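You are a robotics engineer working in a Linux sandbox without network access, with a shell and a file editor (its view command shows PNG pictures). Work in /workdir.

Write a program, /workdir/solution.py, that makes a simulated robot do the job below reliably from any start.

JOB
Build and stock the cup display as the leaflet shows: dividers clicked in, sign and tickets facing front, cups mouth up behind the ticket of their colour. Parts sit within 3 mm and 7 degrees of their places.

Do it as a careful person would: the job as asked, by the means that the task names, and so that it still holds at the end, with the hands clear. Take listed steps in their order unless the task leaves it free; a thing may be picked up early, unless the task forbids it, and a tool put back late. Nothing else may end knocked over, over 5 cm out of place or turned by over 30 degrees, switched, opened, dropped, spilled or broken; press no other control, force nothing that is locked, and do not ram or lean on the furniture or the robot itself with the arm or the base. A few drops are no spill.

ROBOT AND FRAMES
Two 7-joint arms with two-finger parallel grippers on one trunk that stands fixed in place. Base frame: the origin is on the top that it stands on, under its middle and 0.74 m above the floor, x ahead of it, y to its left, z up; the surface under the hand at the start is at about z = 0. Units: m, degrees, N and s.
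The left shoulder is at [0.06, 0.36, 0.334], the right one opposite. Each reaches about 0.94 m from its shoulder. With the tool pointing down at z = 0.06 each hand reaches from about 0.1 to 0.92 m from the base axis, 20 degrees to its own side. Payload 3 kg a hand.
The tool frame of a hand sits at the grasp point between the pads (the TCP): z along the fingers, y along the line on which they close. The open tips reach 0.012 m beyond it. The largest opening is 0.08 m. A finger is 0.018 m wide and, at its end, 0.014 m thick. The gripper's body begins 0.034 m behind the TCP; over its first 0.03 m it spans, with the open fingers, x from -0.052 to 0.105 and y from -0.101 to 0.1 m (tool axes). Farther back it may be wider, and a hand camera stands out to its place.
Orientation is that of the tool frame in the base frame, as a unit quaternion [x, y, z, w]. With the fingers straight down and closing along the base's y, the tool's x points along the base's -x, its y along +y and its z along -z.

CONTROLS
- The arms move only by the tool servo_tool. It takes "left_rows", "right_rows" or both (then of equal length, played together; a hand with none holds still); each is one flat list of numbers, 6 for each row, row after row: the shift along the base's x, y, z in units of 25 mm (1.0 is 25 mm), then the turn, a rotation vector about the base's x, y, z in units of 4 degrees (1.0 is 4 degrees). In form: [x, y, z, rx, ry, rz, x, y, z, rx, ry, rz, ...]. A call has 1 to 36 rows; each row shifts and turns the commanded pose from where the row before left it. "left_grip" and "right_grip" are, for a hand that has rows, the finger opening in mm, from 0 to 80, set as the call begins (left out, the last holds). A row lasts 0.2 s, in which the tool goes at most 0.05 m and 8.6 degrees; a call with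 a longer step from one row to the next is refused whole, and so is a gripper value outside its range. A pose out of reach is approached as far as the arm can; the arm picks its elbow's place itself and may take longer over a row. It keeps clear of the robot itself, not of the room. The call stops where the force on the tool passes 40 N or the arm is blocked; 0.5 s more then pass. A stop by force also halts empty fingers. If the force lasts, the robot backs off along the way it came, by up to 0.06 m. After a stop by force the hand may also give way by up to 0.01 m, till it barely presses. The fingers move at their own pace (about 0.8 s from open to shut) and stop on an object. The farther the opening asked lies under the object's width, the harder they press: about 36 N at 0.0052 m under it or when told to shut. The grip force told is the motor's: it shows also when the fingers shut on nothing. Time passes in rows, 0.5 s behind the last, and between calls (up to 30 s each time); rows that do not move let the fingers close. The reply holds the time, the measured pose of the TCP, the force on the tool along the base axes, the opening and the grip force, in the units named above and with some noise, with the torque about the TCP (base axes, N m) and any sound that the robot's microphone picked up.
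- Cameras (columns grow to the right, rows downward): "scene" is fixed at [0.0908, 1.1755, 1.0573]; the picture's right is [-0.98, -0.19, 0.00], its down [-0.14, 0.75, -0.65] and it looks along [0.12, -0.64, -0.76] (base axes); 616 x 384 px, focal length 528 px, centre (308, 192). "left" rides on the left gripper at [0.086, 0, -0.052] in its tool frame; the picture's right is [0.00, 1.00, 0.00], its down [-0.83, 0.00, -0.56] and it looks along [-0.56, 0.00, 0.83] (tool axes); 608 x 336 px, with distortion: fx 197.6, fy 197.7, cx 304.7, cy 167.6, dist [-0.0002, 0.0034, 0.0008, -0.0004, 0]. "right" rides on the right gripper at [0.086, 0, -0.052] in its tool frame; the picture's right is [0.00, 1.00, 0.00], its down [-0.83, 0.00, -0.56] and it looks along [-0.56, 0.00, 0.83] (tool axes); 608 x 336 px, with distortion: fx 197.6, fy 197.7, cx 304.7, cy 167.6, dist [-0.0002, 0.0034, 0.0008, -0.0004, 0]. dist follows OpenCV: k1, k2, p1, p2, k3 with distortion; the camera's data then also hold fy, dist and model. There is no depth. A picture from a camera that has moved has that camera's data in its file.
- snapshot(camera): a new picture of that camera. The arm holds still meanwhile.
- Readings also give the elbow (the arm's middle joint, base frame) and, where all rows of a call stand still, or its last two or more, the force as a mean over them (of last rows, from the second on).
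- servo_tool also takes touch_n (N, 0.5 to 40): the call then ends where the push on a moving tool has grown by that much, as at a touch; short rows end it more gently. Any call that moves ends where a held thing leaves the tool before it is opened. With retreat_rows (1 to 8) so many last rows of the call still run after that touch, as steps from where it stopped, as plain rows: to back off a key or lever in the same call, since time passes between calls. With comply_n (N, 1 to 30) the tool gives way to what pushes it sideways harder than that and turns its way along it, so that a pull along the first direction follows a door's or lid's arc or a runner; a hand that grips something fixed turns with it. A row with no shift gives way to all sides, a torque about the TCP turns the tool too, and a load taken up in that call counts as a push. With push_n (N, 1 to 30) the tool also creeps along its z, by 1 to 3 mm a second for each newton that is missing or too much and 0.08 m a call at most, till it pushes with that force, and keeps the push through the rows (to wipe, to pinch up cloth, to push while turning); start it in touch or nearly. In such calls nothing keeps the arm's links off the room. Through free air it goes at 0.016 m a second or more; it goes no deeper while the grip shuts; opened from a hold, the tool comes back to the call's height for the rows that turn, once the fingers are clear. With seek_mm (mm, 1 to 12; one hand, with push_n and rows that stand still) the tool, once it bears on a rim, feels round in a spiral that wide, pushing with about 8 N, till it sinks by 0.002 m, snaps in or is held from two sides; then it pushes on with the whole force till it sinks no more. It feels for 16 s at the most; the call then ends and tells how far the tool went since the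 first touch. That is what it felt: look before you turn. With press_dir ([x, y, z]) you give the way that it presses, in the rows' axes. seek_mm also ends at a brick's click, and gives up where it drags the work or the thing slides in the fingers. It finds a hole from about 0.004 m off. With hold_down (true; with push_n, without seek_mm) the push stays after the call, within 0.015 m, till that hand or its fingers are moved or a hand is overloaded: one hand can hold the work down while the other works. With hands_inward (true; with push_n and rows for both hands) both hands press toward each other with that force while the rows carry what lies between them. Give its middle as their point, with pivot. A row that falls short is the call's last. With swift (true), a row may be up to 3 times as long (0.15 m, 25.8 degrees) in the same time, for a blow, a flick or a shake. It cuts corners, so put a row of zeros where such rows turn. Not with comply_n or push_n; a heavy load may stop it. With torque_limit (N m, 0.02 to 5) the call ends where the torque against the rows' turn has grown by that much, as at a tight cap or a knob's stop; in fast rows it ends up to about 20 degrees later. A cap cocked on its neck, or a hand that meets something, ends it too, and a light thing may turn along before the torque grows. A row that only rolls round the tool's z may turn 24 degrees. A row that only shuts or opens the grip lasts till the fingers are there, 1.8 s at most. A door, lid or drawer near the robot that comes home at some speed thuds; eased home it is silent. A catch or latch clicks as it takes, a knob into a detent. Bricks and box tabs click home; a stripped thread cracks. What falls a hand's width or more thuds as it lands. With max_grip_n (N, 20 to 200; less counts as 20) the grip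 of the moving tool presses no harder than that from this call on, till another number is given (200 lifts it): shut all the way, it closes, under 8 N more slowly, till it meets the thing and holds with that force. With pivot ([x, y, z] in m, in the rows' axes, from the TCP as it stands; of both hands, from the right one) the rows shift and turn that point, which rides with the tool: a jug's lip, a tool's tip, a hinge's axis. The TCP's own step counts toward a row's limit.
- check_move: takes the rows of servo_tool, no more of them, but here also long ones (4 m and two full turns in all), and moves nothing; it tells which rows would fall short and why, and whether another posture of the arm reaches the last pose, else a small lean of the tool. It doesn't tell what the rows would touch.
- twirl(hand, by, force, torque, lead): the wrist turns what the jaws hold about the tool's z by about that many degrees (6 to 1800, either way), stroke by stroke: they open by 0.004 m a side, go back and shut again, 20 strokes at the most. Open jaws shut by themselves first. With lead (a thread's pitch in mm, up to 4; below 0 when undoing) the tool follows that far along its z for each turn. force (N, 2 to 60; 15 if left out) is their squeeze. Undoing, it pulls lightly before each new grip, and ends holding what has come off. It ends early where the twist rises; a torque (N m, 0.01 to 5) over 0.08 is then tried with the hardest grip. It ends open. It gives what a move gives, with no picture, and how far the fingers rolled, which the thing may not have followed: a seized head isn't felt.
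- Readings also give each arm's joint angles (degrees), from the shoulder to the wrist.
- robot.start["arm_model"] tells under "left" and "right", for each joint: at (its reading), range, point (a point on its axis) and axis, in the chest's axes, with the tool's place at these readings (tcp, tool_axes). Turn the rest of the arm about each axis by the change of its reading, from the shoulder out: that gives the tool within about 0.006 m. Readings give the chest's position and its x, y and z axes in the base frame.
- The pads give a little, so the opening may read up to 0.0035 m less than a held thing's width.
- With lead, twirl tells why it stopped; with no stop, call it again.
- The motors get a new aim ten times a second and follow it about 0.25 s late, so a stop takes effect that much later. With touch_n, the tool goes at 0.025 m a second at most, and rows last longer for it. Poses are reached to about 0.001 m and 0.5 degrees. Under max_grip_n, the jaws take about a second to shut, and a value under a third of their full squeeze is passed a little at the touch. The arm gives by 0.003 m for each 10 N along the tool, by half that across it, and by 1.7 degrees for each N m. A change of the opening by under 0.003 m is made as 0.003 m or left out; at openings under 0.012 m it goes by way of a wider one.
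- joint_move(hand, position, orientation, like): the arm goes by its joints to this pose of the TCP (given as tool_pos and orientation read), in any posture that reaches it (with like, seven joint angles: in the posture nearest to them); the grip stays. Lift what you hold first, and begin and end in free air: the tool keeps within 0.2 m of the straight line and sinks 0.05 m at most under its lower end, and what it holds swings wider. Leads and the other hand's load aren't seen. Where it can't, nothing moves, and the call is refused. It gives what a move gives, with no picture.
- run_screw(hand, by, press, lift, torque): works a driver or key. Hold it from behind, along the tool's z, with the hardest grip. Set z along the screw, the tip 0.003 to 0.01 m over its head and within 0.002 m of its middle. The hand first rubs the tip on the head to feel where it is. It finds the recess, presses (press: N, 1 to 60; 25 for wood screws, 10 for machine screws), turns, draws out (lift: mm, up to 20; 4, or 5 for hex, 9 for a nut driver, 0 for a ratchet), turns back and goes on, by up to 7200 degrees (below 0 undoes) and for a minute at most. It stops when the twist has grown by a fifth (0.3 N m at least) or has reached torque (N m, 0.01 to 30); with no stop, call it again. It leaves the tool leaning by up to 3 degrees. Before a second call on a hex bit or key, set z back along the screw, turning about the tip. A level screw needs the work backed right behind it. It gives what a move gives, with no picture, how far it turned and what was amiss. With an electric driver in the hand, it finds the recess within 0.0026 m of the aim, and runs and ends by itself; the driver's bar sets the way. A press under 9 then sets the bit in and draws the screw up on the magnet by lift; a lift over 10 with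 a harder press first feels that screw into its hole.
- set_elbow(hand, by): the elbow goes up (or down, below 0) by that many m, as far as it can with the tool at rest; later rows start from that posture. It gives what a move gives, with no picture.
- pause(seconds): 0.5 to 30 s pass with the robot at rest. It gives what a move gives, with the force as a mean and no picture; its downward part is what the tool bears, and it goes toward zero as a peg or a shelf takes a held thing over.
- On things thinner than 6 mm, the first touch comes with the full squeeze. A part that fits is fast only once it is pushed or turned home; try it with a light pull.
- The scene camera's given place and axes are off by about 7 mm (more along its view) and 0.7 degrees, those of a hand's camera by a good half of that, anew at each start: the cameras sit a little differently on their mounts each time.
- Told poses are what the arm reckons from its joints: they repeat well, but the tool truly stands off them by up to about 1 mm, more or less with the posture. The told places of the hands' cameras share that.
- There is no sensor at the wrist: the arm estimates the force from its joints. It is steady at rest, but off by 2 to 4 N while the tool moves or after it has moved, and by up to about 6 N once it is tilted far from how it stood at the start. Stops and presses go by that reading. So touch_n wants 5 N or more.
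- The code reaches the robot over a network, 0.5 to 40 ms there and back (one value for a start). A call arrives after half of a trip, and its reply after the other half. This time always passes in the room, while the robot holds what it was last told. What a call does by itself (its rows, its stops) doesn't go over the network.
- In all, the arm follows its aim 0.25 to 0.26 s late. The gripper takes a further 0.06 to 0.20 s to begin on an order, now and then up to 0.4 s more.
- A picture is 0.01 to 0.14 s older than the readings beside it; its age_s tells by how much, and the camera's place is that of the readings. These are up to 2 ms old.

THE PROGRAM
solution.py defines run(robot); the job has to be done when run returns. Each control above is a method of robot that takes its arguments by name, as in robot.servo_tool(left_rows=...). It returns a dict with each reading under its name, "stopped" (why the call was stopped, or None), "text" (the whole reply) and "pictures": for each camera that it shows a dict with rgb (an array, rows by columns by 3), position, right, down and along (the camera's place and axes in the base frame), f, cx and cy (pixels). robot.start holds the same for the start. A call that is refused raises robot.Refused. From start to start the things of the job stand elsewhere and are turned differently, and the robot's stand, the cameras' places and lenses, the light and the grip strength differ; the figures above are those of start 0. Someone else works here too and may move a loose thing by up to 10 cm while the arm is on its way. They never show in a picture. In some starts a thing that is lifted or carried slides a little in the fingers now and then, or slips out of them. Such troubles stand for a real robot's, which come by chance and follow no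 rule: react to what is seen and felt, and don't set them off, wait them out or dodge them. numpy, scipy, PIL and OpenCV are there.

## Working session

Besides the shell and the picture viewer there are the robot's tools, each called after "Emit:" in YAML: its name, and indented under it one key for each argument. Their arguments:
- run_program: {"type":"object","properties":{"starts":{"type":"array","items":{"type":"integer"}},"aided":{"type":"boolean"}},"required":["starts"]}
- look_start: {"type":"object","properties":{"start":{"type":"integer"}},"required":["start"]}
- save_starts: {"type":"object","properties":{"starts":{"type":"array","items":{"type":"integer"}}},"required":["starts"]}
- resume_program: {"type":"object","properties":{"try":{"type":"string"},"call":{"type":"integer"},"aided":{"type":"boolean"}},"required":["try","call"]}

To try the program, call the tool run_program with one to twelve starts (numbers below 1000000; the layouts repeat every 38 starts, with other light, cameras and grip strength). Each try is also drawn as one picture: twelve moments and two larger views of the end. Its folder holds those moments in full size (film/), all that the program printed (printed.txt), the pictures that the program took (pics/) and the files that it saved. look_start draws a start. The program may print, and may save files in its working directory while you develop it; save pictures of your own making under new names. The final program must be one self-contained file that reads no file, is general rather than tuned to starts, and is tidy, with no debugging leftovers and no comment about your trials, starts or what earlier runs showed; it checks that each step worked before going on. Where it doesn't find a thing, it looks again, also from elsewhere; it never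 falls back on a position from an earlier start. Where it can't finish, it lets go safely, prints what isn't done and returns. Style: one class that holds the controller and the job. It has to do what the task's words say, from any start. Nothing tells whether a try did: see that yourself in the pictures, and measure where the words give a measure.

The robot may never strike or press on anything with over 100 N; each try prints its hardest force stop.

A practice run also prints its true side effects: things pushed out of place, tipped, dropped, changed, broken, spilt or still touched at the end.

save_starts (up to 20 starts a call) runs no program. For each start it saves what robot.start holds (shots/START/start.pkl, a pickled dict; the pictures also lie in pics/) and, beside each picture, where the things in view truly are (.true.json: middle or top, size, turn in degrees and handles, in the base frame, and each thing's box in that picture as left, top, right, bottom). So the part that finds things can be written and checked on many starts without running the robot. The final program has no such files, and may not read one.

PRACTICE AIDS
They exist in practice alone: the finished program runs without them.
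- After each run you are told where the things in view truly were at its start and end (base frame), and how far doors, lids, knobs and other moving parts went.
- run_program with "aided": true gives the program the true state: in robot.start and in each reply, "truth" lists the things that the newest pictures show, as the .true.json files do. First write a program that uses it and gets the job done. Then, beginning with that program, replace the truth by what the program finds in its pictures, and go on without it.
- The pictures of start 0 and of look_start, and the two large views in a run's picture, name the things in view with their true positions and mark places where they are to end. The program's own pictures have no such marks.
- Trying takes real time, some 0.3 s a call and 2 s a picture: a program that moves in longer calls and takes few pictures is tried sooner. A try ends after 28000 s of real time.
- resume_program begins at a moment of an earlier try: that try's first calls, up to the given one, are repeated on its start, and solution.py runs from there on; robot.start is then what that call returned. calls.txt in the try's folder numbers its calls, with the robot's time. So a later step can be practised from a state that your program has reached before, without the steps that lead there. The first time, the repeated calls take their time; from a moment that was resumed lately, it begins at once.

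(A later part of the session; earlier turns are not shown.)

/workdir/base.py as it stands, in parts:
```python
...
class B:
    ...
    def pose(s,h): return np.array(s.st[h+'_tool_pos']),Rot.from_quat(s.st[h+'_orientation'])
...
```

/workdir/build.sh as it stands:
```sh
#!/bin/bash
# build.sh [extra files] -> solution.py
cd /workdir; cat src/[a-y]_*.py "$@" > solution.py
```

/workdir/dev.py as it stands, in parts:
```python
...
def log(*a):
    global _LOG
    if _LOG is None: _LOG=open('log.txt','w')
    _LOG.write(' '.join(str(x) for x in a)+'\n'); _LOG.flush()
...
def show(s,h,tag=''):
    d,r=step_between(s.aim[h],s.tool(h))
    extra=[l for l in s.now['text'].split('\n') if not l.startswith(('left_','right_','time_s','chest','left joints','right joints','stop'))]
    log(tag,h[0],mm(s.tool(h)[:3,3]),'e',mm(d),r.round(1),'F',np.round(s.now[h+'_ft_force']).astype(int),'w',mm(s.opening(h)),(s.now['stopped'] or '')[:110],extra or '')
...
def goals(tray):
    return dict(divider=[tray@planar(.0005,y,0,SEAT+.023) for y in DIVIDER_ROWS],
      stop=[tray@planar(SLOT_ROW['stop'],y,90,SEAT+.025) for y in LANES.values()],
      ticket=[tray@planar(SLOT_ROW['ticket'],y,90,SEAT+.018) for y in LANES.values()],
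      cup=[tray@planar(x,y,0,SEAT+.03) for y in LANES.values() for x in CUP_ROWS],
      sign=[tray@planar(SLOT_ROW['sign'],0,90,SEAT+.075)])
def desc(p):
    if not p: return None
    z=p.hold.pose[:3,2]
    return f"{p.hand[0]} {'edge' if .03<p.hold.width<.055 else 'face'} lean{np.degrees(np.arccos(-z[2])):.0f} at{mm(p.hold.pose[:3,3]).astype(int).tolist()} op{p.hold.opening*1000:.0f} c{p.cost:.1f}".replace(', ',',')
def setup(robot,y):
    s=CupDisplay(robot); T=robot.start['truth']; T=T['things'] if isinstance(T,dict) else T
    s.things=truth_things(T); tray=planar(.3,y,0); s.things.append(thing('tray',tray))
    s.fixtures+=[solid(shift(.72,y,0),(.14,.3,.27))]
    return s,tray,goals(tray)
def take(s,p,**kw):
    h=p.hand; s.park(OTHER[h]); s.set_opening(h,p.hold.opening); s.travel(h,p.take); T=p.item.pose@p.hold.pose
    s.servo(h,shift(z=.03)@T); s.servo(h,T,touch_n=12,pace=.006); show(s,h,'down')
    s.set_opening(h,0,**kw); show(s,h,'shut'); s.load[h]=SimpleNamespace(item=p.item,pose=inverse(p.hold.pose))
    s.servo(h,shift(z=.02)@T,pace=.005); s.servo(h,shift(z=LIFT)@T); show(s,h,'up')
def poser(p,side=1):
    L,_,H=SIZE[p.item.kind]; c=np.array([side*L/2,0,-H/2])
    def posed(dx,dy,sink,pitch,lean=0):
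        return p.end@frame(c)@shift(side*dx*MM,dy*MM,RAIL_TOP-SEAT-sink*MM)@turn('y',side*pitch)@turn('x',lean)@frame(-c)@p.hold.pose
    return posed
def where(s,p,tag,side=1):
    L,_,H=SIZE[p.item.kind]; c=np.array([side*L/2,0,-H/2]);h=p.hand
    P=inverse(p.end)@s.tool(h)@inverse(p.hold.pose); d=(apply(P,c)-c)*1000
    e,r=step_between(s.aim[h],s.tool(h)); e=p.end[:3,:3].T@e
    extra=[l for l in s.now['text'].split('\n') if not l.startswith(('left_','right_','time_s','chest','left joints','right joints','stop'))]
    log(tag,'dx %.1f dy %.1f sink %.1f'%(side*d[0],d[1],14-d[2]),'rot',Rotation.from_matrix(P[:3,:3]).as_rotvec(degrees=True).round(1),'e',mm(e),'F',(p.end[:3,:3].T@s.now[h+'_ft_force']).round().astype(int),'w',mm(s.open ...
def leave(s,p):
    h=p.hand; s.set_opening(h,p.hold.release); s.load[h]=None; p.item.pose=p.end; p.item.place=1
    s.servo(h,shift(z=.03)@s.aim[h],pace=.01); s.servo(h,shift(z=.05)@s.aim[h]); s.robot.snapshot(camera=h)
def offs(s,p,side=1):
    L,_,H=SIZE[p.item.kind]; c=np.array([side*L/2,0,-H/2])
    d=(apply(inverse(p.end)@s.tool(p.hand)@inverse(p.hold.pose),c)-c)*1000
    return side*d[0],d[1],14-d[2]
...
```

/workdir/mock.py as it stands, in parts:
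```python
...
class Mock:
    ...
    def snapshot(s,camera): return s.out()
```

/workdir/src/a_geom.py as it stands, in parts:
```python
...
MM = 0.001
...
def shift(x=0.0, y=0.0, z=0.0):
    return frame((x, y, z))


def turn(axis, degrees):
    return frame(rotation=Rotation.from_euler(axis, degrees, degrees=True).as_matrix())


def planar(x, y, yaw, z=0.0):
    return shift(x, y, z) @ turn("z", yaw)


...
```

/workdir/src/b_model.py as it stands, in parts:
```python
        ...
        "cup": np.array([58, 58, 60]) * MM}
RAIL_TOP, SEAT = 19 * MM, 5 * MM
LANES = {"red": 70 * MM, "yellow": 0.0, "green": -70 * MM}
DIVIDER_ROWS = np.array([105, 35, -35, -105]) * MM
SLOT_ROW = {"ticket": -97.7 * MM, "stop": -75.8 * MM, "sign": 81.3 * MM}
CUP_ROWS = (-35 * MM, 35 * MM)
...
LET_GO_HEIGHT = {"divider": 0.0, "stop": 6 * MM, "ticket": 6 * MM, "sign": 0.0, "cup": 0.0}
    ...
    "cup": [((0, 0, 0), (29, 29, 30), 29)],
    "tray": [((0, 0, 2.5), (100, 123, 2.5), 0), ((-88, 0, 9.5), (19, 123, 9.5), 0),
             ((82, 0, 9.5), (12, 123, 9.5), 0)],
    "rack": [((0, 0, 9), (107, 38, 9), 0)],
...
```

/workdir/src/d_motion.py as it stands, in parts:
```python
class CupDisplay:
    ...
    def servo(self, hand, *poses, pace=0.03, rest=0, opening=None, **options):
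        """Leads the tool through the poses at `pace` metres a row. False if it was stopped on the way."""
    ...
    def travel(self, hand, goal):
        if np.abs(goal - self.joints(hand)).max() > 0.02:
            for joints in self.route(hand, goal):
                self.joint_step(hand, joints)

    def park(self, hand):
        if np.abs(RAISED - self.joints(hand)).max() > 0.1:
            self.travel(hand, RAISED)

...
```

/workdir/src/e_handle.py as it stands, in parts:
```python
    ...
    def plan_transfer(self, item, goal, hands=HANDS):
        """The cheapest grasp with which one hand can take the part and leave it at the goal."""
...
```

```bash
cd /workdir; d=$(ls -d runs/*|tail -1); cut -c1-330 $d/log.txt; ls $d/pics/*.png | xargs -n1 basename | tr '\n' ' '
```

```text
r face lean0 at[0,0,18] op21 c2.0
down r [ 189.4 -158.7   48.2] e [-0.6  0.3  0.2] [-0.2  0.   0. ] F [ 1  0 -1] w 21.7  
shut r [ 190.4 -158.5   48.2] e [0.4 0.5 0.2] [-0.2  0.   0. ] F [ 2  0 -1] w 4.6  
up r [ 189.8 -159.   127.9] e [-0.2  0.  -0.1] [-0.2  0.   0. ] F [ 2  1 -2] w 4.6  
above sg1 dx -2.6 dy 0.3 sink -2.2 rot [-0.1  5.8  0. ] e [0.2 0.4 0.1] F [-1  3  0] w 4.6  
seek 4.5 dx -1.0 dy 2.3 sink 12.7 rot [-0.1  4.9 -0.1] e [0. 0. 0.] F [-1  1  2] w 4.6 hand): it sank and bears again, or is held from two sides; the co ['the right tool went since the first touch: [0.0021, -0.0014, -0.0119]']
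up dx -0.7 dy 2.2 sink 3.3 rot [-0.1  5.9  0. ] e [ 0.3 -0.  -0.3] F [-1  2 -2] w 4.6  
wall dx 0.3 dy 1.8 sink 2.1 rot [-0.1  6.4  0. ] e [0. 0. 0.] F [-2  2  0] w 4.6 and): the force on the tool changed by as much as was asked; the  
level dx 0.2 dy 2.4 sink 4.2 rot [-0.2 -0.1 -0.1] e [ 0.1  0.8 -1.2] F [-4  0  2] w 4.6  
push dx -0.5 dy 2.3 sink 12.5 rot [-0.2 -0.1 -0.1] e [0. 0. 0.] F [-1  1  3] w 4.6 and): the force on the tool changed by as much as was asked; the  
play dx 0.1 dy 2.6 sink 11.3 rot [0.4 0.4 0. ] e [-0.6  0.   0.4] F [-5  1  0] w 4.6  
play dx -0.6 dy 2.0 sink 12.0 rot [ 0.2 -0.2 -0.1] e [ 1.2 -0.4 -0.6] F [2 0 1] w 4.6  
play dx -0.4 dy 2.5 sink 12.1 rot [ 0.2 -0.   0. ] e [ 0.1 -1.4 -0.6] F [ 0 -3  0] w 4.6  
play dx 0.3 dy 1.9 sink 11.8 rot [ 0.6 -0.1 -0.1] e [ 0.7  0.7 -0.3] F [0 3 0] w 4.6  
r face lean12 at[0,0,18] op21 c1.3
down r [194.  -90.9  48.4] e [0.  0.1 0.4] [-0.   0.1 -0.1] F [ 1  0 -2] w 21.7  
shut r [194.1 -90.9  48.2] e [0.1 0.1 0.2] [-0.   0.1 -0. ] F [ 2  0 -1] w 4.6  
up r [193.8 -91.5 127.6] e [-0.2 -0.5 -0.4] [-0.   0.2 -0.1] F [ 1  1 -1] w 4.6  
above sg-1 dx -3.5 dy -2.6 sink -1.9 rot [0.1 6.  0.1] e [-0.5  0.3 -0.1] F [ 0 -2 -1] w 4.6  
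seek 7.4 dx -0.8 dy -2.5 sink 13.1 rot [ 0.8  5.1 -0.2] e [0. 0. 0.] F [ 0 -2  0] w 4.6 hand): it sank and bears again, or is held from two sides; the co ['the right tool went since the first touch: [0.0003, 0.0017, -0.0069]']
up dx -1.5 dy -2.7 sink 3.6 rot [-0.3  6.  -0.2] e [-0.7  0.1 -0.6] F [ 0 -2 -2] w 4.6  
wall dx 0.1 dy -2.6 sink 3.4 rot [-0.3  6.5 -0.3] e [0. 0. 0.] F [-1 -2 -2] w 4.6 and): the force on the tool changed by as much as was asked; the  
level dx 0.4 dy -1.9 sink 3.2 rot [-0.2 -0.6  0.3] e [ 0.2  0.7 -0.5] F [ 1 -2  0] w 4.6  
push dx 0.3 dy -2.4 sink 12.8 rot [-0.2 -0.3  0.1] e [0. 0. 0.] F [ 1 -3  1] w 4.6 and): the force on the tool changed by as much as was asked; the  
play dx 0.3 dy -2.0 sink 12.3 rot [0.3 0.  0.2] e [-1.5 -0.  -0.5] F [-1 -4 -1] w 4.6  
play dx -0.3 dy -2.0 sink 11.8 rot [ 0.3 -0.6  0.2] e [ 0.5  0.1 -0.3] F [ 5 -3 -2] w 4.6  
play dx -0.4 dy -2.0 sink 11.9 rot [-0.2 -0.3  0.1] e [-0.9 -1.  -0.2] F [ 3 -5 -1] w 4.6  
play dx -0.4 dy -2.5 sink 12.1 rot [ 0.3 -0.2  0. ] e [-0.8  1.1 -0.4] F [ 1  0 -1] w 4.6  
l face lean12 at[0,0,18] op21 c1.4
down l [ 185.7 -226.4   47.9] e [-0.3  0.6 -0.1] [-0.  -0.1 -0.1] F [0 1 1] w 20.5  
shut l [ 185.6 -226.4   48. ] e [-0.4  0.6  0. ] [-0.  -0.1  0. ] F [0 1 1] w 4.6  
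up l [ 186.2 -226.3  127.7] e [ 0.2  0.7 -0.3] [-0.  -0.1 -0.1] F [-1  1 -1] w 4.6  
above sg1 dx -3.3 dy -1.2 sink -2.0 rot [ 0.1  6.  -0.1] e [-0.3  0.3  0. ] F [-2  0  0] w 4.6  
seek 6.2 dx -5.3 dy 1.6 sink 7.2 rot [0.  7.5 0. ] e [0. 0. 0.] F [-3 -1  0] w 4.6 and): it sank and bears again, or is held from two sides; the com ['the left tool went since the first touch: [0.003, 0.0003, -0.0055]']
up dx -5.3 dy 1.6 sink 3.6 rot [0.1 6.1 0.1] e [ 0.  -0.1 -0.6] F [-2  0 -3] w 4.6  
wall dx 0.0 dy 2.0 sink 2.8 rot [0.  5.9 0.1] e [0. 0. 0.] F [-2 -1 -1] w 4.6 nd): the force on the tool changed by as much as was asked; the c 
level dx -0.0 dy 1.6 sink 3.1 rot [ 0.1 -0.1  0.1] e [ 0.2 -0.5 -0.1] F [0 1 1] w 4.6  
push dx -0.2 dy 1.6 sink 13.1 rot [0.1 0.1 0.1] e [0. 0. 0.] F [-1 -1  2] w 4.6 nd): the force on the tool changed by as much as was asked; the c 
play dx -0.1 dy 1.5 sink 12.7 rot [0.1 0.3 0.1] e [-1.2 -0.2 -0.5] F [-3 -1  0] w 4.6  
play dx -1.2 dy 1.7 sink 12.5 rot [0.2 0.  0.1] e [ 0.5 -0.1 -0.4] F [0 0 0] w 4.6  
play dx -0.7 dy 1.8 sink 12.8 rot [-0.3  0.1 -0.1] e [-0.4 -1.1 -0.7] F [-1 -5  0] w 4.6  
play dx -0.4 dy 1.1 sink 11.8 rot [ 0.1 -0.1 -0. ] e [-0.2  0.9  0.3] F [-1  3  0] w 4.6  
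000_left.png 000_right.png 000_scene.png 037_right.png 067_right.png 101_left.png 
```

```bash
cd /workdir
python3 - <<'E'
s=open('src/b_model.py').read()
s=s.replace('RAIL_TOP, SEAT = 19 * MM, 5 * MM','RAIL_TOP, SEAT = 20 * MM, 6 * MM').replace('{"ticket": -97.7 * MM, "stop": -75.8 * MM, "sign": 81.3 * MM}','{"ticket": -98 * MM, "stop": -76 * MM, "sign": 81 * MM}')
s=s.replace('''[((0, 0, 2.5), (100, 123, 2.5), 0), ((-88, 0, 9.5), (19, 123, 9.5), 0),
             ((82, 0, 9.5), (12, 123, 9.5), 0)]''','''[((0, 0, 3), (75, 123, 3), 0), ((-88.5, 0, 10), (18.5, 123, 10), 0),
             ((81.5, 0, 10), (11.5, 123, 10), 0)]''')
open('src/b_model.py','w').write(s)
s=open('dev.py').read()
s=s.replace('tray=planar(.3,y,0)','tray=planar(.302,y,0)').replace('planar(.0005,y,0','planar(0,y,0')
open('dev.py','w').write(s)
E
cat > ex11.py <<'E'
def slot(s,p,off,pitch,side=1,push=8,final=8):
    h=p.hand; posed=poser(p,side)
    s.servo(h,posed(-3,off,-2,pitch),rest=1); where(s,p,'above',side)
    t=s.now['time_s']
    s.servo(h,rest=10,push_n=push,seek_mm=4,press_dir=[0,0,-1]); where(s,p,'seek %.1f'%(s.now['time_s']-t),side)
    dx,dy,z=offs(s,p,side)
    s.servo(h,posed(3,dy,min(z-.5,4),pitch),touch_n=5,pace=.001); where(s,p,'wall',side)
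    dx,dy,z=offs(s,p,side)
    s.servo(h,posed(dx-.3,dy,z,0),pace=.002); where(s,p,'level',side)
    s.servo(h,posed(dx-.3,dy,final,0),pace=.002,touch_n=12); where(s,p,'push',side)
def run(robot):
    s,tray,G=setup(robot,.13); s.park('left'); s.park('right')
    T={t.colour:t for t in s.things if t.kind=='ticket'}
    LET_GO_HEIGHT['ticket']=0
    p=s.plan_transfer(T['red'],planar(.3,.13,90,.018+SEAT)); log(desc(p)); h=p.hand
    take(s,p); s.robot.snapshot(camera=h); s.travel(h,p.leave); s.servo(h,shift(z=.01)@p.end@p.hold.pose); s.servo(h,shift(z=-.0007)@p.end@p.hold.pose,pace=.002,rest=1); show(s,h,'stand'); leave(s,p)
    LET_GO_HEIGHT['ticket']=.007
    for c,k,off in (('yellow',1,1.5),('red',0,-1.5),('green',2,0)):
        p=s.plan_transfer(T[c],G['ticket'][k]); log(c,desc(p)); h=p.hand
        take(s,p); s.robot.snapshot(camera=h); s.travel(h,p.leave); slot(s,p,off,6,-1 if k==2 else 1,final=7); leave(s,p)
    sign=[t for t in s.things if t.kind=='sign'][0]; sign.pose=sign.pose@turn('x',0)
    p=s.plan_transfer(sign,G['sign'][0]); log(desc(p)); h=p.hand
    take(s,p); s.robot.snapshot(camera=h); s.travel(h,p.leave); slot(s,p,1,1.5,push=5,final=17); leave(s,p)
E
./build.sh dev.py ex11.py; tail -2 runs/017_start5/calls.txt
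```

```text
79 127.8 s servo_tool
80 127.8 s snapshot
```

Emit:
resume_program:
  try: "017_start5"
  call: 80
  aided: true

```text
start 5: the program crashed; ended at 154 s after 18 calls; force stops 0; side effects: none; picture: runs/018_start5/film.png
truly, at the start (base frame, m): front stop middle [0.194, -0.091, 0.03], turned -94.0 degrees; red price ticket middle [0.142, -0.156, 0.023], turned -94.0 degrees; small red cup middle [0.35, -0.14, 0.03], turned -90.0 degrees; small red cup middle [0.441, -0.258, 0.03], turned -81.0 degrees; front stop middle [0.19, -0.159, 0.03], turned -94.0 degrees; yellow price ticket middle [0.138, -0.224, 0.023], turned -94.0 degrees; small yellow cup middle [0.345, -0.269, 0.03], turned -48.0 degrees; small yellow cup middle [0.457, -0.015, 0.03], turned 94.0 degrees; front stop middle [0.186, -0.227, 0.03], turned -94.0 degrees; green price ticket middle [0.146, -0.088, 0.023], turned -94.0 degrees; small green cup middle [0.35, -0.052, 0.03], turned -40.0 degrees; small green cup middle [0.524, -0.126, 0.03], turned -95.0 degrees; header sign middle [0.406, 0.435, 0.08], turned -91.0 degrees; lane divider middle [0.291, 0.3, 0.023], turned -79.0 degrees; lane divider middle [0.271, 0.359, 0.023], turned -98.0 degrees; lane divider middle [0.253, 0.406, 0.023], turned -82.0 degrees
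truly, at the end (base frame, m): front stop middle [0.226, 0.2, 0.031], turned -90.0 degrees; red price ticket middle [0.3, 0.13, 0.024], turned -90.0 degrees; small red cup middle [0.35, -0.14, 0.03], turned -90.0 degrees; small red cup middle [0.441, -0.258, 0.03], turned -81.0 degrees; front stop middle [0.226, 0.13, 0.031], turned 90.0 degrees; yellow price ticket middle [0.139, -0.224, 0.023], turned -93.0 degrees; small yellow cup middle [0.345, -0.269, 0.03], turned -48.0 degrees; small yellow cup middle [0.457, -0.015, 0.03], turned 94.0 degrees; front stop middle [0.226, 0.06, 0.031], turned 90.0 degrees; green price ticket middle [0.146, -0.088, 0.023], turned -93.0 degrees; small green cup middle [0.35, -0.052, 0.03], turned -40.0 degrees; small green cup middle [0.524, -0.126, 0.03], turned -95.0 degrees; header sign middle [0.406, 0.435, 0.08], turned -91.0 degrees; display shelf middle [0.295, 0.13, 0.009], turned -90.0 degrees; cup display leaflet middle [0.614, 0.233, 0.133], turned -93.0 degrees; ticket holder block middle [0.166, -0.157, 0.009], turned -93.0 degrees
Traceback (most recent call last):
  File "solution.py", line 693, in run
    p=s.plan_transfer(T[c],G['ticket'][k]); log(c,desc(p)); h=p.hand
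                                                              ^^^^^^
AttributeError: 'NoneType' object has no attribute 'hand'
```

```bash
cd /workdir; d=$(ls -d runs/*|tail -1); cut -c1-330 $d/log.txt; ls $d/pics/*.png | xargs -n1 basename | tr '\n' ' '
```

```text
l face lean0 at[0,0,13] op21 c1.3
down l [ 142.1 -155.8   36.3] e [0.1 0.2 0.3] [-0.1  0.1  0. ] F [0 1 1] w 21.7  
shut l [ 142.1 -155.8   36.2] e [0.1 0.2 0.2] [-0.1  0.1  0. ] F [0 1 1] w 4.2  
up l [ 142.2 -155.3  115.8] e [ 0.2  0.7 -0.2] [-0.1  0.1  0. ] F [ 0  1 -3] w 4.2  
stand l [299.8 129.9  37.1] e [-0.2 -0.1  0.8] [ 0.1 -0.1  0.1] F [-1  2  1] w 4.2  
yellow None
101_left.png 114_left.png 122_left.png 
```

```bash
cd /workdir; python3 - <<'E'
s=open('ex11.py').read()
a=s.index("    T={t.colour"); b=s.index("    sign=[")
s=s[:a]+'''    tr=robot.start['truth']; tr=tr['things'] if isinstance(tr,dict) else tr
    for t in tr:
        if 'cup' not in t['name'][-4:] and 'stop' not in t['name']: log(t)
    T={t.colour:t for t in s.things if t.kind=='ticket'}
    for c,k,off in (('red',0,-1.5),('yellow',1,1.5),('green',2,0)):
        LET_GO_HEIGHT['ticket']=.007
        p=s.plan_transfer(T[c],G['ticket'][k]); log(c,desc(p))
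        if not p:
            LET_GO_HEIGHT['ticket']=0
            p=s.plan_transfer(T[c],planar(.3,.13,90,.018+SEAT)); log(desc(p)); h=p.hand
            take(s,p); s.travel(h,p.leave); s.servo(h,shift(z=.01)@p.end@p.hold.pose); s.servo(h,shift(z=-.0007)@p.end@p.hold.pose,pace=.002,rest=1); show(s,h,'stand'); leave(s,p)
            LET_GO_HEIGHT['ticket']=.007
            p=s.plan_transfer(T[c],G['ticket'][k]); log(c,desc(p))
        h=p.hand
        take(s,p); s.robot.snapshot(camera=h); s.travel(h,p.leave); slot(s,p,off,6,-1 if k else 1,final=7); leave(s,p)
'''+s[b:]
open('ex11.py','w').write(s)
E
./build.sh dev.py ex11.py; tail -2 runs/018_start5/calls.txt
```

```text
97 154.1 s servo_tool
98 154.1 s snapshot
```

Emit:
resume_program:
  try: "018_start5"
  call: 98
  aided: true

```text
start 5: the program ran to its end; ended at 323 s after 107 calls; force stops 0; side effects: none; picture: runs/019_start5/film.png
truly, at the start (base frame, m): front stop middle [0.194, -0.091, 0.03], turned -94.0 degrees; red price ticket middle [0.142, -0.156, 0.023], turned -94.0 degrees; small red cup middle [0.35, -0.14, 0.03], turned -90.0 degrees; small red cup middle [0.441, -0.258, 0.03], turned -81.0 degrees; front stop middle [0.19, -0.159, 0.03], turned -94.0 degrees; yellow price ticket middle [0.138, -0.224, 0.023], turned -94.0 degrees; small yellow cup middle [0.345, -0.269, 0.03], turned -48.0 degrees; small yellow cup middle [0.457, -0.015, 0.03], turned 94.0 degrees; front stop middle [0.186, -0.227, 0.03], turned -94.0 degrees; green price ticket middle [0.146, -0.088, 0.023], turned -94.0 degrees; small green cup middle [0.35, -0.052, 0.03], turned -40.0 degrees; small green cup middle [0.524, -0.126, 0.03], turned -95.0 degrees; header sign middle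 [0.406, 0.435, 0.08], turned -91.0 degrees; lane divider middle [0.291, 0.3, 0.023], turned -79.0 degrees; lane divider middle [0.271, 0.359, 0.023], turned -98.0 degrees; lane divider middle [0.253, 0.406, 0.023], turned -82.0 degrees
truly, at the end (base frame, m): front stop middle [0.226, 0.2, 0.031], turned -90.0 degrees; red price ticket middle [0.204, 0.2, 0.024], turned -90.0 degrees; small red cup middle [0.35, -0.14, 0.03], turned -90.0 degrees; small red cup middle [0.441, -0.258, 0.03], turned -81.0 degrees; front stop middle [0.226, 0.13, 0.031], turned 90.0 degrees; yellow price ticket middle [0.204, 0.13, 0.024], turned -90.0 degrees; small yellow cup middle [0.345, -0.269, 0.03], turned -48.0 degrees; small yellow cup middle [0.457, -0.015, 0.03], turned 94.0 degrees; front stop middle [0.226, 0.06, 0.031], turned 90.0 degrees; green price ticket middle [0.204, 0.06, 0.024], turned -90.0 degrees; small green cup middle [0.35, -0.052, 0.03], turned -40.0 degrees; small green cup middle [0.524, -0.126, 0.03], turned -95.0 degrees; header sign middle [0.383, 0.128, 0.087], turned -90.0 degrees; lane divider middle [0.291, 0.3, 0.023], turned -79.0 degrees; lane divider middle [0.271, 0.359, 0.023], turned -98.0 degrees; lane divider middle [0.253, 0.406, 0.023], turned -82.0 degrees
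```

```bash
cd /workdir; d=$(ls -d runs/*|tail -1); cut -c1-250 $d/log.txt; ls $d/pics/*.png | xargs -n1 basename | tr '\n' ' '
```

```text
{'name': 'red price ticket', 'centre': [0.3, 0.13, 0.024], 'size': [0.052, 0.005, 0.036], 'yaw': -90.0, 'tilt': 0, 'foot_top_z': [0.006, 0.042]}
{'name': 'yellow price ticket', 'centre': [0.139, -0.224, 0.023], 'size': [0.052, 0.005, 0.036], 'yaw': -93.0, 'tilt': 0, 'foot_top_z': [0.005, 0.041]}
{'name': 'green price ticket', 'centre': [0.146, -0.088, 0.023], 'size': [0.052, 0.005, 0.036], 'yaw': -93.0, 'tilt': 0, 'foot_top_z': [0.005, 0.041]}
{'name': 'header sign', 'centre': [0.406, 0.435, 0.08], 'size': [0.22, 0.004, 0.15], 'yaw': -91.0, 'tilt': 2, 'foot_top_z': [0.005, 0.155]}
{'name': 'lane divider', 'centre': [0.291, 0.3, 0.023], 'size': [0.012, 0.14, 0.046], 'yaw': -79.0, 'tilt': 0, 'foot_top_z': [0.0, 0.046]}
{'name': 'lane divider', 'centre': [0.271, 0.359, 0.023], 'size': [0.012, 0.14, 0.046], 'yaw': -98.0, 'tilt': 0, 'foot_top_z': [0.0, 0.046]}
{'name': 'lane divider', 'centre': [0.253, 0.406, 0.023], 'size': [0.012, 0.14, 0.046], 'yaw': -82.0, 'tilt': 0, 'foot_top_z': [0.0, 0.046]}
red r edge lean0 at[0,0,17] op64 c1.2
down r [300.  130.   40.6] e [ 0.   0.  -0.4] [-0.1 -0.2 -0.1] F [4 1 1] w 63.8  
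shut r [299.9 130.   41.1] e [-0.1  0.   0.1] [-0.1 -0.2 -0.1] F [4 0 0] w 51.3  
up r [299.5 129.9 121. ] e [-0.5 -0.1  0. ] [-0.2 -0.2  0. ] F [ 2  0 -2] w 51.3  
above dx -2.8 dy -1.3 sink -2.2 rot [ 0.1  5.8 -0.1] e [0.1 0.2 0.2] F [ 2 -1  0] w 51.3  
seek 4.3 dx -0.7 dy -0.3 sink 13.7 rot [ 0.7  5.3 -0.8] e [0. 0. 0.] F [ 0 -3 -2] w 51.3 hand): it sank and bears again, or is held from two sides; the co ['the right tool went since the first touch: [-0.0002, 0.0011, -0.0071]']
wall dx -0.7 dy -0.2 sink 10.3 rot [ 0.3  6.  -0.2] e [0. 0. 0.] F [-2 -2 -3] w 51.3 and): the force on the tool changed by as much as was asked; the  
level dx 0.2 dy -0.5 sink 10.5 rot [-0.  -0.1 -0.2] e [ 1.1 -0.2 -0.3] F [-1 -2 -1] w 51.3  
push dx 0.4 dy -0.5 sink 7.4 rot [-0.  -0.1 -0.2] e [ 1.3 -0.2 -0.5] F [ 0 -2 -1] w 51.3  
yellow None
l face lean12 at[0,0,13] op21 c2.0
down l [ 138.6 -224.4   35.6] e [-0.4 -0.4 -0.4] [ 0.1 -0.1  0.1] F [1 0 1] w 21.3  
shut l [ 138.5 -224.4   35.7] e [-0.5 -0.4 -0.3] [ 0.1 -0.1  0.1] F [0 0 2] w 4.6  
up l [ 138.6 -223.8  116.3] e [-0.4  0.2  0.3] [ 0.1 -0.1  0.1] F [ 0  0 -1] w 4.6  
stand l [300.1 130.4  37. ] e [0.1 0.4 0.7] [-0.3 -0.1  0. ] F [0 2 1] w 4.6  
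yellow r edge lean0 at[0,0,17] op64 c2.1
down r [299.9 130.6  41.3] e [-0.1  0.6  0.3] [-0.  -0.1  0.2] F [-1  1 -1] w 64.2  
shut r [299.8 130.5  41.1] e [-0.2  0.5  0.1] [-0.  -0.1  0.2] F [-1  1 -1] w 51.3  
up r [299.8 130.2 121.5] e [-0.2  0.2  0.5] [-0.1 -0.1  0.2] F [-1  0 -1] w 51.3  
above dx -2.6 dy 1.2 sink -2.2 rot [ 0.2 -5.7 -0.2] e [-0.2 -0.5  0.1] F [-2 -1  1] w 51.3  
seek 5.1 dx -0.7 dy 0.5 sink 14.0 rot [ 0.  -5.2 -0.1] e [0. 0. 0.] F [-1 -2  2] w 51.3 hand): it sank and bears again, or is held from two sides; the co ['the right tool went since the first touch: [0.0002, -0.0018, -0.0072]']
wall dx -0.6 dy 0.8 sink 11.5 rot [ 0.  -5.5 -0.1] e [0. 0. 0.] F [ 1 -1  0] w 51.3 and): the force on the tool changed by as much as was asked; the  
level dx 0.3 dy 0.7 sink 11.8 rot [-0.2 -0.2  0. ] e [-1.3 -0.  -0.2] F [ 1 -1  0] w 51.3  
push dx -0.4 dy 0.6 sink 7.5 rot [-0.2 -0.2  0. ] e [-0.6 -0.1 -0.4] F [ 1 -2  0] w 51.3  
green l edge lean0 at[0,0,17] op64 c2.9
down l [145.7 -88.4  40. ] e [-0.3 -0.4  0. ] [ 0.1 -0.   0. ] F [-1  1  0] w 64.2  
shut l [145.7 -88.4  39.9] e [-0.3 -0.4 -0.1] [ 0.1 -0.   0. ] F [-1  2  0] w 51.3  
up l [145.9 -87.4 119.9] e [-0.1  0.6 -0.1] [ 0.1 -0.   0.1] F [-1  1 -2] w 51.3  
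above dx -2.5 dy 0.1 sink -2.0 rot [ 0.2 -6.1  0.1] e [-0.5 -0.   0.1] F [0 0 0] w 51.3  
seek 5.4 dx -1.1 dy 0.6 sink 14.5 rot [-0.  -5.2 -0.3] e [0. 0. 0.] F [1 0 1] w 51.3 and): it sank and bears again, or is held from two sides; the com ['the left tool went since the first touch: [-0.0003, -0.0011, -0.0069]']
wall dx -0.8 dy 0.8 sink 11.0 rot [-0.  -5.7 -0.1] e [0. 0. 0.] F [ 1  0 -2] w 51.3 nd): the force on the tool changed by as much as was asked; the c 
level dx -0.6 dy 0.7 sink 11.2 rot [-0.  -0.2 -0.1] e [-0.6 -0.2 -0.1] F [-1 -1 -1] w 51.3  
push dx -0.8 dy 0.2 sink 7.6 rot [-0.  -0.2 -0.1] e [-0.4 -0.7 -0.5] F [ 0 -1 -3] w 51.3  
l face lean0 at[0,0,55] op20 c1.4
down l [406.2 435.  134.9] e [ 0.2  0.  -0.1] [-0.2 -0.2  0.1] F [-2  0  0] w 20.1  
shut l [406.4 435.  135. ] e [0.4 0.  0. ] [-0.2 -0.4 -0.1] F [-1  0  0] w 3.4  
up l [405.4 434.9 215.8] e [-0.6 -0.1  0.8] [-0.1 -0.2  0.1] F [ 2  1 -2] w 3.8  
above dx -3.1 dy 0.8 sink -2.3 rot [-0.   1.5 -0.2] e [-0.2  0.1  0.3] F [ 2  0 -2] w 3.8  
seek 18.2 dx -2.8 dy -0.3 sink 11.2 rot [ 0.1  1.5 -0.5] e [0. 0. 0.] F [2 0 2] w 3.8  ['the left tool went since the first touch: [0.0001, 0.0004, -0.0027]']
wall dx 2.1 dy 0.1 sink 6.3 rot [-0.2  1.6  0.5] e [-0.6 -0.1 -2. ] F [ 0  1 -2] w 3.4  
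level dx 0.3 dy 0.4 sink 7.1 rot [0.2 0.4 0.5] e [-0.6 -1.2 -0. ] F [4 2 6] w 3.4  
push dx -0.4 dy 0.3 sink 9.3 rot [-0.1  0.6  0.6] e [0. 0. 0.] F [0 2 3] w 3.4 nd): the force on the tool changed by as much as was asked; the c 
124_left.png 137_right.png 148_right.png 173_left.png 187_right.png 198_right.png 211_left.png 223_left.png 232_left.png 244_left.png 
```

```bash
cd /workdir && ls && wc -l src/* dev.py ex*.py && cat build.sh && cat src/a_geom.py
```

```text
ba_tray.py
base.py
build.sh
dev.py
ex1.py
ex10.py
ex11.py
ex2.py
ex3.py
ex4.py
ex5.py
ex6.py
ex7.py
ex8.py
ex9.py
fit.py
kin.py
log.txt
mock.py
mont.py
pics
plantest.py
runs
shots
solution.py
src
start0
tab.py
tmp
vis.py
  253 src/a_geom.py
   66 src/b_model.py
   45 src/c_grasp.py
  201 src/d_motion.py
   36 src/e_handle.py
   73 dev.py
   15 ex1.py
    9 ex10.py
   30 ex11.py
   36 ex2.py
   44 ex3.py
   27 ex4.py
   31 ex5.py
   66 ex6.py
   16 ex7.py
   15 ex8.py
   20 ex9.py
  983 total
#!/bin/bash
# build.sh [extra files] -> solution.py
cd /workdir; cat src/[a-y]_*.py "$@" > solution.py
"""Builds and stocks the paper cup display with two arms and their hand cameras.

Poses are 4 x 4 matrices in the base frame, lengths are in metres. A flat part's own frame has
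x along its length, y out of its printed face and z up.
"""
import functools
import itertools
from types import SimpleNamespace

import cv2
import numpy as np
from scipy import ndimage
from scipy.optimize import least_squares
from scipy.spatial.transform import Rotation

MM = 0.001
FAR = 0.04
HANDS = ("left", "right")
OTHER = {"left": "right", "right": "left"}


# ---------------------------------------------------------------- poses

def frame(position=(0, 0, 0), rotation=np.eye(3)):
    pose = np.eye(4)
    pose[:3, :3], pose[:3, 3] = rotation, position
    return pose


def shift(x=0.0, y=0.0, z=0.0):
    return frame((x, y, z))


def turn(axis, degrees):
    return frame(rotation=Rotation.from_euler(axis, degrees, degrees=True).as_matrix())


def planar(x, y, yaw, z=0.0):
    return shift(x, y, z) @ turn("z", yaw)


def yaw_of(pose):
    return np.degrees(np.arctan2(pose[1, 0], pose[0, 0]))


def inverse(pose):
    return frame(-pose[:3, :3].T @ pose[:3, 3], pose[:3, :3].T)


def apply(pose, points):
    return np.asarray(points) @ pose[:3, :3].T + pose[:3, 3]


def step_between(start, end):
    """The shift and the rotation vector (degrees) that lead from one pose to another."""
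    spin = Rotation.from_matrix(end[:3, :3] @ start[:3, :3].T).as_rotvec(degrees=True)
    return end[:3, 3] - start[:3, 3], spin


def nudged(pose, change):
    """The pose shifted and turned (radians) along its own axes."""
    return pose @ frame(change[:3], Rotation.from_rotvec(change[3:6]).as_matrix())


def dot(a, b):
    return (a * b).sum(-1)


def norm(a):
    return np.sqrt(dot(a, a))


def unit(a):
    return a / np.maximum(norm(a), 1e-12)[..., None]


DOWN = turn("y", 180)


# ---------------------------------------------------------------- the arms

# Modified Denavit-Hartenberg rows (a, d, twist in quarter turns) of the right arm, which the left mirrors.
LINKS = ((0, 0.333, 0), (0, 0, -1), (0, 0.316, 1), (0.0825, 0, 1),
         (-0.0825, 0.384, -1), (0, 0, 1), (0.088, 0, 1), (0, 0.207, 0))
ARM_BASE = np.array([0.06, -0.36, 0.001])
MIRROR = {"right": np.ones(3), "left": np.array([1.0, -1.0, 1.0])}
HAND_MOUNT = np.radians(225)
READING_SIGN = np.array([1, 1, 1, -1, 1, -1, 1])
READING_ZERO = np.array([0, 0, 0, 0, 0, 180, 45])
JOINT_LOW = np.radians([-164, -99, -164, -174, -164, 1, -164])
JOINT_HIGH = np.radians([164, 99, 164, -6, 164, 213, 164])
JOINT_LEVER = np.array([0.8, 0.8, 0.5, 0.5, 0.25, 0.25, 0.15])
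RAISED = np.radians([0, -25, 0, -115, 0, 90, 45])

# Spheres that fill the links: link, centre in its frame, radius.
LINK_SPHERES = np.array([
    (0, 0, -.08, 0, .06), (0, 0, -.03, 0, .06), (0, 0, 0, -.12, .06), (0, 0, 0, -.17, .06),
    (0, 0, -.025, -.07, .06), (1, 0, 0, .03, .06), (1, 0, 0, .08, .06), (1, 0, -.12, 0, .06),
    (1, 0, -.17, 0, .06), (1, 0, -.07, .025, .06), (2, 0, 0, -.06, .05), (2, 0, 0, -.1, .06),
    (2, .08, .06, 0, .055), (2, .08, .02, 0, .055), (2, .04, .03, -.035, .055), (3, 0, 0, .02, .055),
    (3, 0, 0, .06, .055), (3, -.08, .095, 0, .06), (3, -.08, .06, 0, .055), (3, -.04, .035, .03, .055),
    (4, 0, .055, 0, .052), (4, 0, .075, 0, .052), (4, 0, 0, -.22, .06), (4, 0, .05, -.18, .05),
    (4, 0, .075, -.14, .035), (4, 0, .082, -.11, .033), (4, 0, .087, -.08, .033), (4, 0, .09, -.05, .035),
    (5, 0, 0, 0, .055), (5, .088, .035, 0, .05), (5, .088, -.01, 0, .05), (5, .045, 0, 0, .05),
    (6, 0, 0, .08, .048), (6, .045, .045, .083, .028)])
SPHERE_LINK = LINK_SPHERES[:, 0].astype(int)

# Spheres that fill the gripper's body, its side box and the camera: centre in the tool frame, radius.
BODY_SPHERES = np.array(
    [(0, y, z, .021) for y in np.linspace(-.081, .081, 9) for z in (-.055, -.082)]
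    + [(x, y, -.044, .010) for y in np.linspace(-.088, .088, 13) for x in (-.008, .008)]
    + [(-.040, y, z, .014) for y in np.linspace(-.034, .034, 5) for z in (-.049, -.066)]
    + [(.090, y, -.058, .021) for y in (-.004, .004)]
    + [(0, 0, -.09, .033), (.04, 0, -.077, .012), (.06, 0, -.069, .012)])

# Spheres that fill one finger, measured from its pad.
FINGER_SPHERES = np.array(
    [(x, y, z, r) for x in (-.005, .005) for y, z, r in ((.004, .008, .004), (.010, .008, .004))]
    + [(x, y, z, r) for x in (-.003, .003)
       for y, z, r in ((.008, .001, .008), (.010, -.008, .009), (.013, -.018, .010), (.016, -.028, .011))])


def hand_spheres(opening):
    finger = FINGER_SPHERES + (0, opening / 2, 0, 0)
    return np.vstack([BODY_SPHERES, finger, finger * (1, -1, 1, 1)])


def link_frames(hand, joints):
    """Axes and origins of the seven links and the tool for each row of joint angles."""
    joints = np.atleast_2d(joints)
    count, mirror = len(joints), MIRROR[hand]
    axes, origin = np.tile(np.eye(3), (count, 1, 1)), np.tile(ARM_BASE, (count, 1))
    all_axes, origins = [], []
    for (a, d, twist), angle in zip(LINKS, [*joints.T, np.full(count, -HAND_MOUNT)]):
        x, y, z = axes.transpose(2, 0, 1)
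        if twist:
            y, z = twist * z, -twist * y
        origin = origin + a * x + d * z
        c, s = np.cos(angle)[:, None], np.sin(angle)[:, None]
        axes = np.stack([c * x + s * y, c * y - s * x, z], 2)
        all_axes.append(axes)
        origins.append(origin)
    all_axes = np.stack(all_axes, 1) * mirror[:, None]
    all_axes[:, -1] *= mirror
    return all_axes, np.stack(origins, 1) * mirror


def tool_pose(hand, joints):
    axes, origins = link_frames(hand, joints)
    return frame(origins[0, -1], axes[0, -1])


def arm_spheres(hand, joints, on_tool):
    """Centres (posture, sphere, 3) and radii of the links' spheres and of those riding on the tool."""
    axes, origins = link_frames(hand, joints)
    links = origins[:, SPHERE_LINK] + np.einsum("nkij,kj->nki", axes[:, SPHERE_LINK], LINK_SPHERES[:, 1:4])
    riding = origins[:, -1:] + on_tool[:, :3] @ axes[:, -1].transpose(0, 2, 1)
    return np.concatenate([links, riding], 1), np.r_[LINK_SPHERES[:, 4], on_tool[:, 3]]


def limit_gap(joints):
    return np.minimum(joints - JOINT_LOW, JOINT_HIGH - joints).min(-1)


def postures(hand, pose, count=140):
    """Joint angles that reach the tool pose, solved in closed form for a range of last joint angles."""
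    mirror = MIRROR[hand]
    position, axes = pose[:3, 3] * mirror, pose[:3, :3] * mirror[:, None] * mirror
    q7 = np.linspace(JOINT_LOW[6], JOINT_HIGH[6], count)
    roll = (q7 - HAND_MOUNT)[:, None]
    x6, y6 = np.cos(roll) * axes[:, 0] - np.sin(roll) * axes[:, 1], -axes[:, 2]
    y5 = -np.cross(x6, y6)
    to_shoulder = ARM_BASE + (0, 0, 0.333) - position - 0.207 * y6 + 0.088 * x6
    upper, fore = np.hypot(0.316, 0.0825), np.hypot(0.384, 0.0825)
    along_x, along_y = dot(to_shoulder, x6), dot(to_shoulder, y6)
    with np.errstate(invalid="ignore"):
        q4 = np.arccos((upper ** 2 + fore ** 2 - dot(to_shoulder, to_shoulder)) / (2 * upper * fore))
        q4 -= np.pi + np.arctan2(0.0825, 0.316) + np.arctan2(0.0825, 0.384)
        c4, s4 = np.cos(q4), np.sin(q4)
        side = np.sign(0.0825 - 0.0825 * c4 - 0.316 * s4)
        spread = np.arccos((0.0825 * s4 - 0.316 * c4 - 0.384) / np.hypot(along_x, along_y))
    found = []
    for wrist, shoulder in itertools.product((1, -1), repeat=2):
        q6 = (np.arctan2(along_x, along_y) + wrist * spread + 0.5) % (2 * np.pi) - 0.5
        c6, s6 = np.cos(q6)[:, None], np.sin(q6)[:, None]
        x5, z5 = c6 * x6 - s6 * y6, s6 * x6 + c6 * y6
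        q5 = np.arctan2(-dot(to_shoulder, y5) * side, dot(to_shoulder, x5) * side)
        x4 = np.cos(q5)[:, None] * x5 - np.sin(q5)[:, None] * y5
        x3, z3 = c4[:, None] * x4 - s4[:, None] * z5, s4[:, None] * x4 + c4[:, None] * z5
        q2 = shoulder * np.arccos(np.clip(z3[:, 2], -1, 1))
        q1 = np.arctan2(shoulder * z3[:, 1], shoulder * z3[:, 0])
        z2 = np.stack([-np.sin(q1), np.cos(q1), 0 * q1], 1)
        q3 = np.arctan2(dot(x3, z2), dot(x3, np.cross(z2, z3)))
        found.append(np.stack([q1, q2, q3, q4, q5, q6, q7], 1))
    found = np.vstack(found)
    return found[limit_gap(found) > 0.02]


def follow(hand, joints, goal, steps=3):
    """Where each posture ends when its tool goes straight to the goal, and whether it gets there."""
    joints = np.array(joints, ndmin=2)
    sign = MIRROR[hand][1]
    for left in [*range(steps, 0, -1), 1, 1]:
        axes, origins = link_frames(hand, joints)
        spin = Rotation.from_matrix(goal[:3, :3] @ axes[:, -1].transpose(0, 2, 1)).as_rotvec()
        error = np.hstack([goal[:3, 3] - origins[:, -1], 0.3 * spin])
        pivots = sign * axes[:, :7, :, 2]
        jacobian = np.concatenate([np.cross(pivots, origins[:, -1:] - origins[:, :7]), 0.3 * pivots], 2)
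        damped = jacobian.transpose(0, 2, 1) @ jacobian + 1e-4 * np.eye(6)
        joints = joints + (jacobian @ np.linalg.solve(damped, error[..., None] / left))[..., 0]
    return joints, norm(error) < 0.5 * MM


# ---------------------------------------------------------------- distances

def solid(pose, half, rounding=0.0):
    """A box whose upright edges may be rounded, as one row of numbers that ends with its top."""
    return np.r_[inverse(pose)[:3].ravel(), half, rounding, pose[2, 3] + np.abs(pose[2, :3]) @ half]


def post(x, y, bottom, top, radius):
    return solid(shift(x, y, (bottom + top) / 2), (radius, radius, (top - bottom) / 2), radius)


def solid_gaps(centres, radii, solids):
    """The gap between each sphere and the nearest solid, up to FAR."""
    flat = centres.reshape(-1, 3).astype(np.float32)
    sizes = np.broadcast_to(radii, centres.shape[:-1]).ravel()
    order = np.argsort(flat[:, 2] - sizes)
    flat, sizes = flat[order], sizes[order]
    bottoms, distances = flat[:, 2] - sizes, np.full(len(flat), 1.0, np.float32)
    for row in np.asarray(solids, np.float32):
        to_local, half, rounding = row[:12].reshape(3, 4), row[12:15], row[15]
        count = np.searchsorted(bottoms, row[16] + FAR)
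        if count:
            x, y, z = np.abs(to_local[:, :3] @ flat[:count].T + to_local[:, 3:]) - half[:, None]
            x, y = x + rounding, y + rounding
            level = np.hypot(np.maximum(x, 0), np.maximum(y, 0)) + np.minimum(np.maximum(x, y), 0) - rounding
            distance = np.hypot(np.maximum(level, 0), np.maximum(z, 0)) + np.minimum(np.maximum(level, z), 0)
            distances[:count] = np.minimum(distances[:count], distance)
    gaps = np.empty(len(flat))
    gaps[order] = np.minimum(distances - sizes, FAR)
    return gaps.reshape(centres.shape[:-1])


def sphere_gaps(centres, radii, others, other_radii):
    """The least gap between two sets of spheres, for each posture."""
    centres, others = centres.astype(np.float32), others.astype(np.float32)
    squares = dot(centres, centres)[..., None] + dot(others, others)[..., None, :]
    squares -= 2 * centres @ np.swapaxes(others, -1, -2)
    gaps = np.sqrt(np.maximum(squares, 0)) - (radii[:, None] + other_radii).astype(np.float32)
    return gaps.min((-1, -2), initial=FAR)
```

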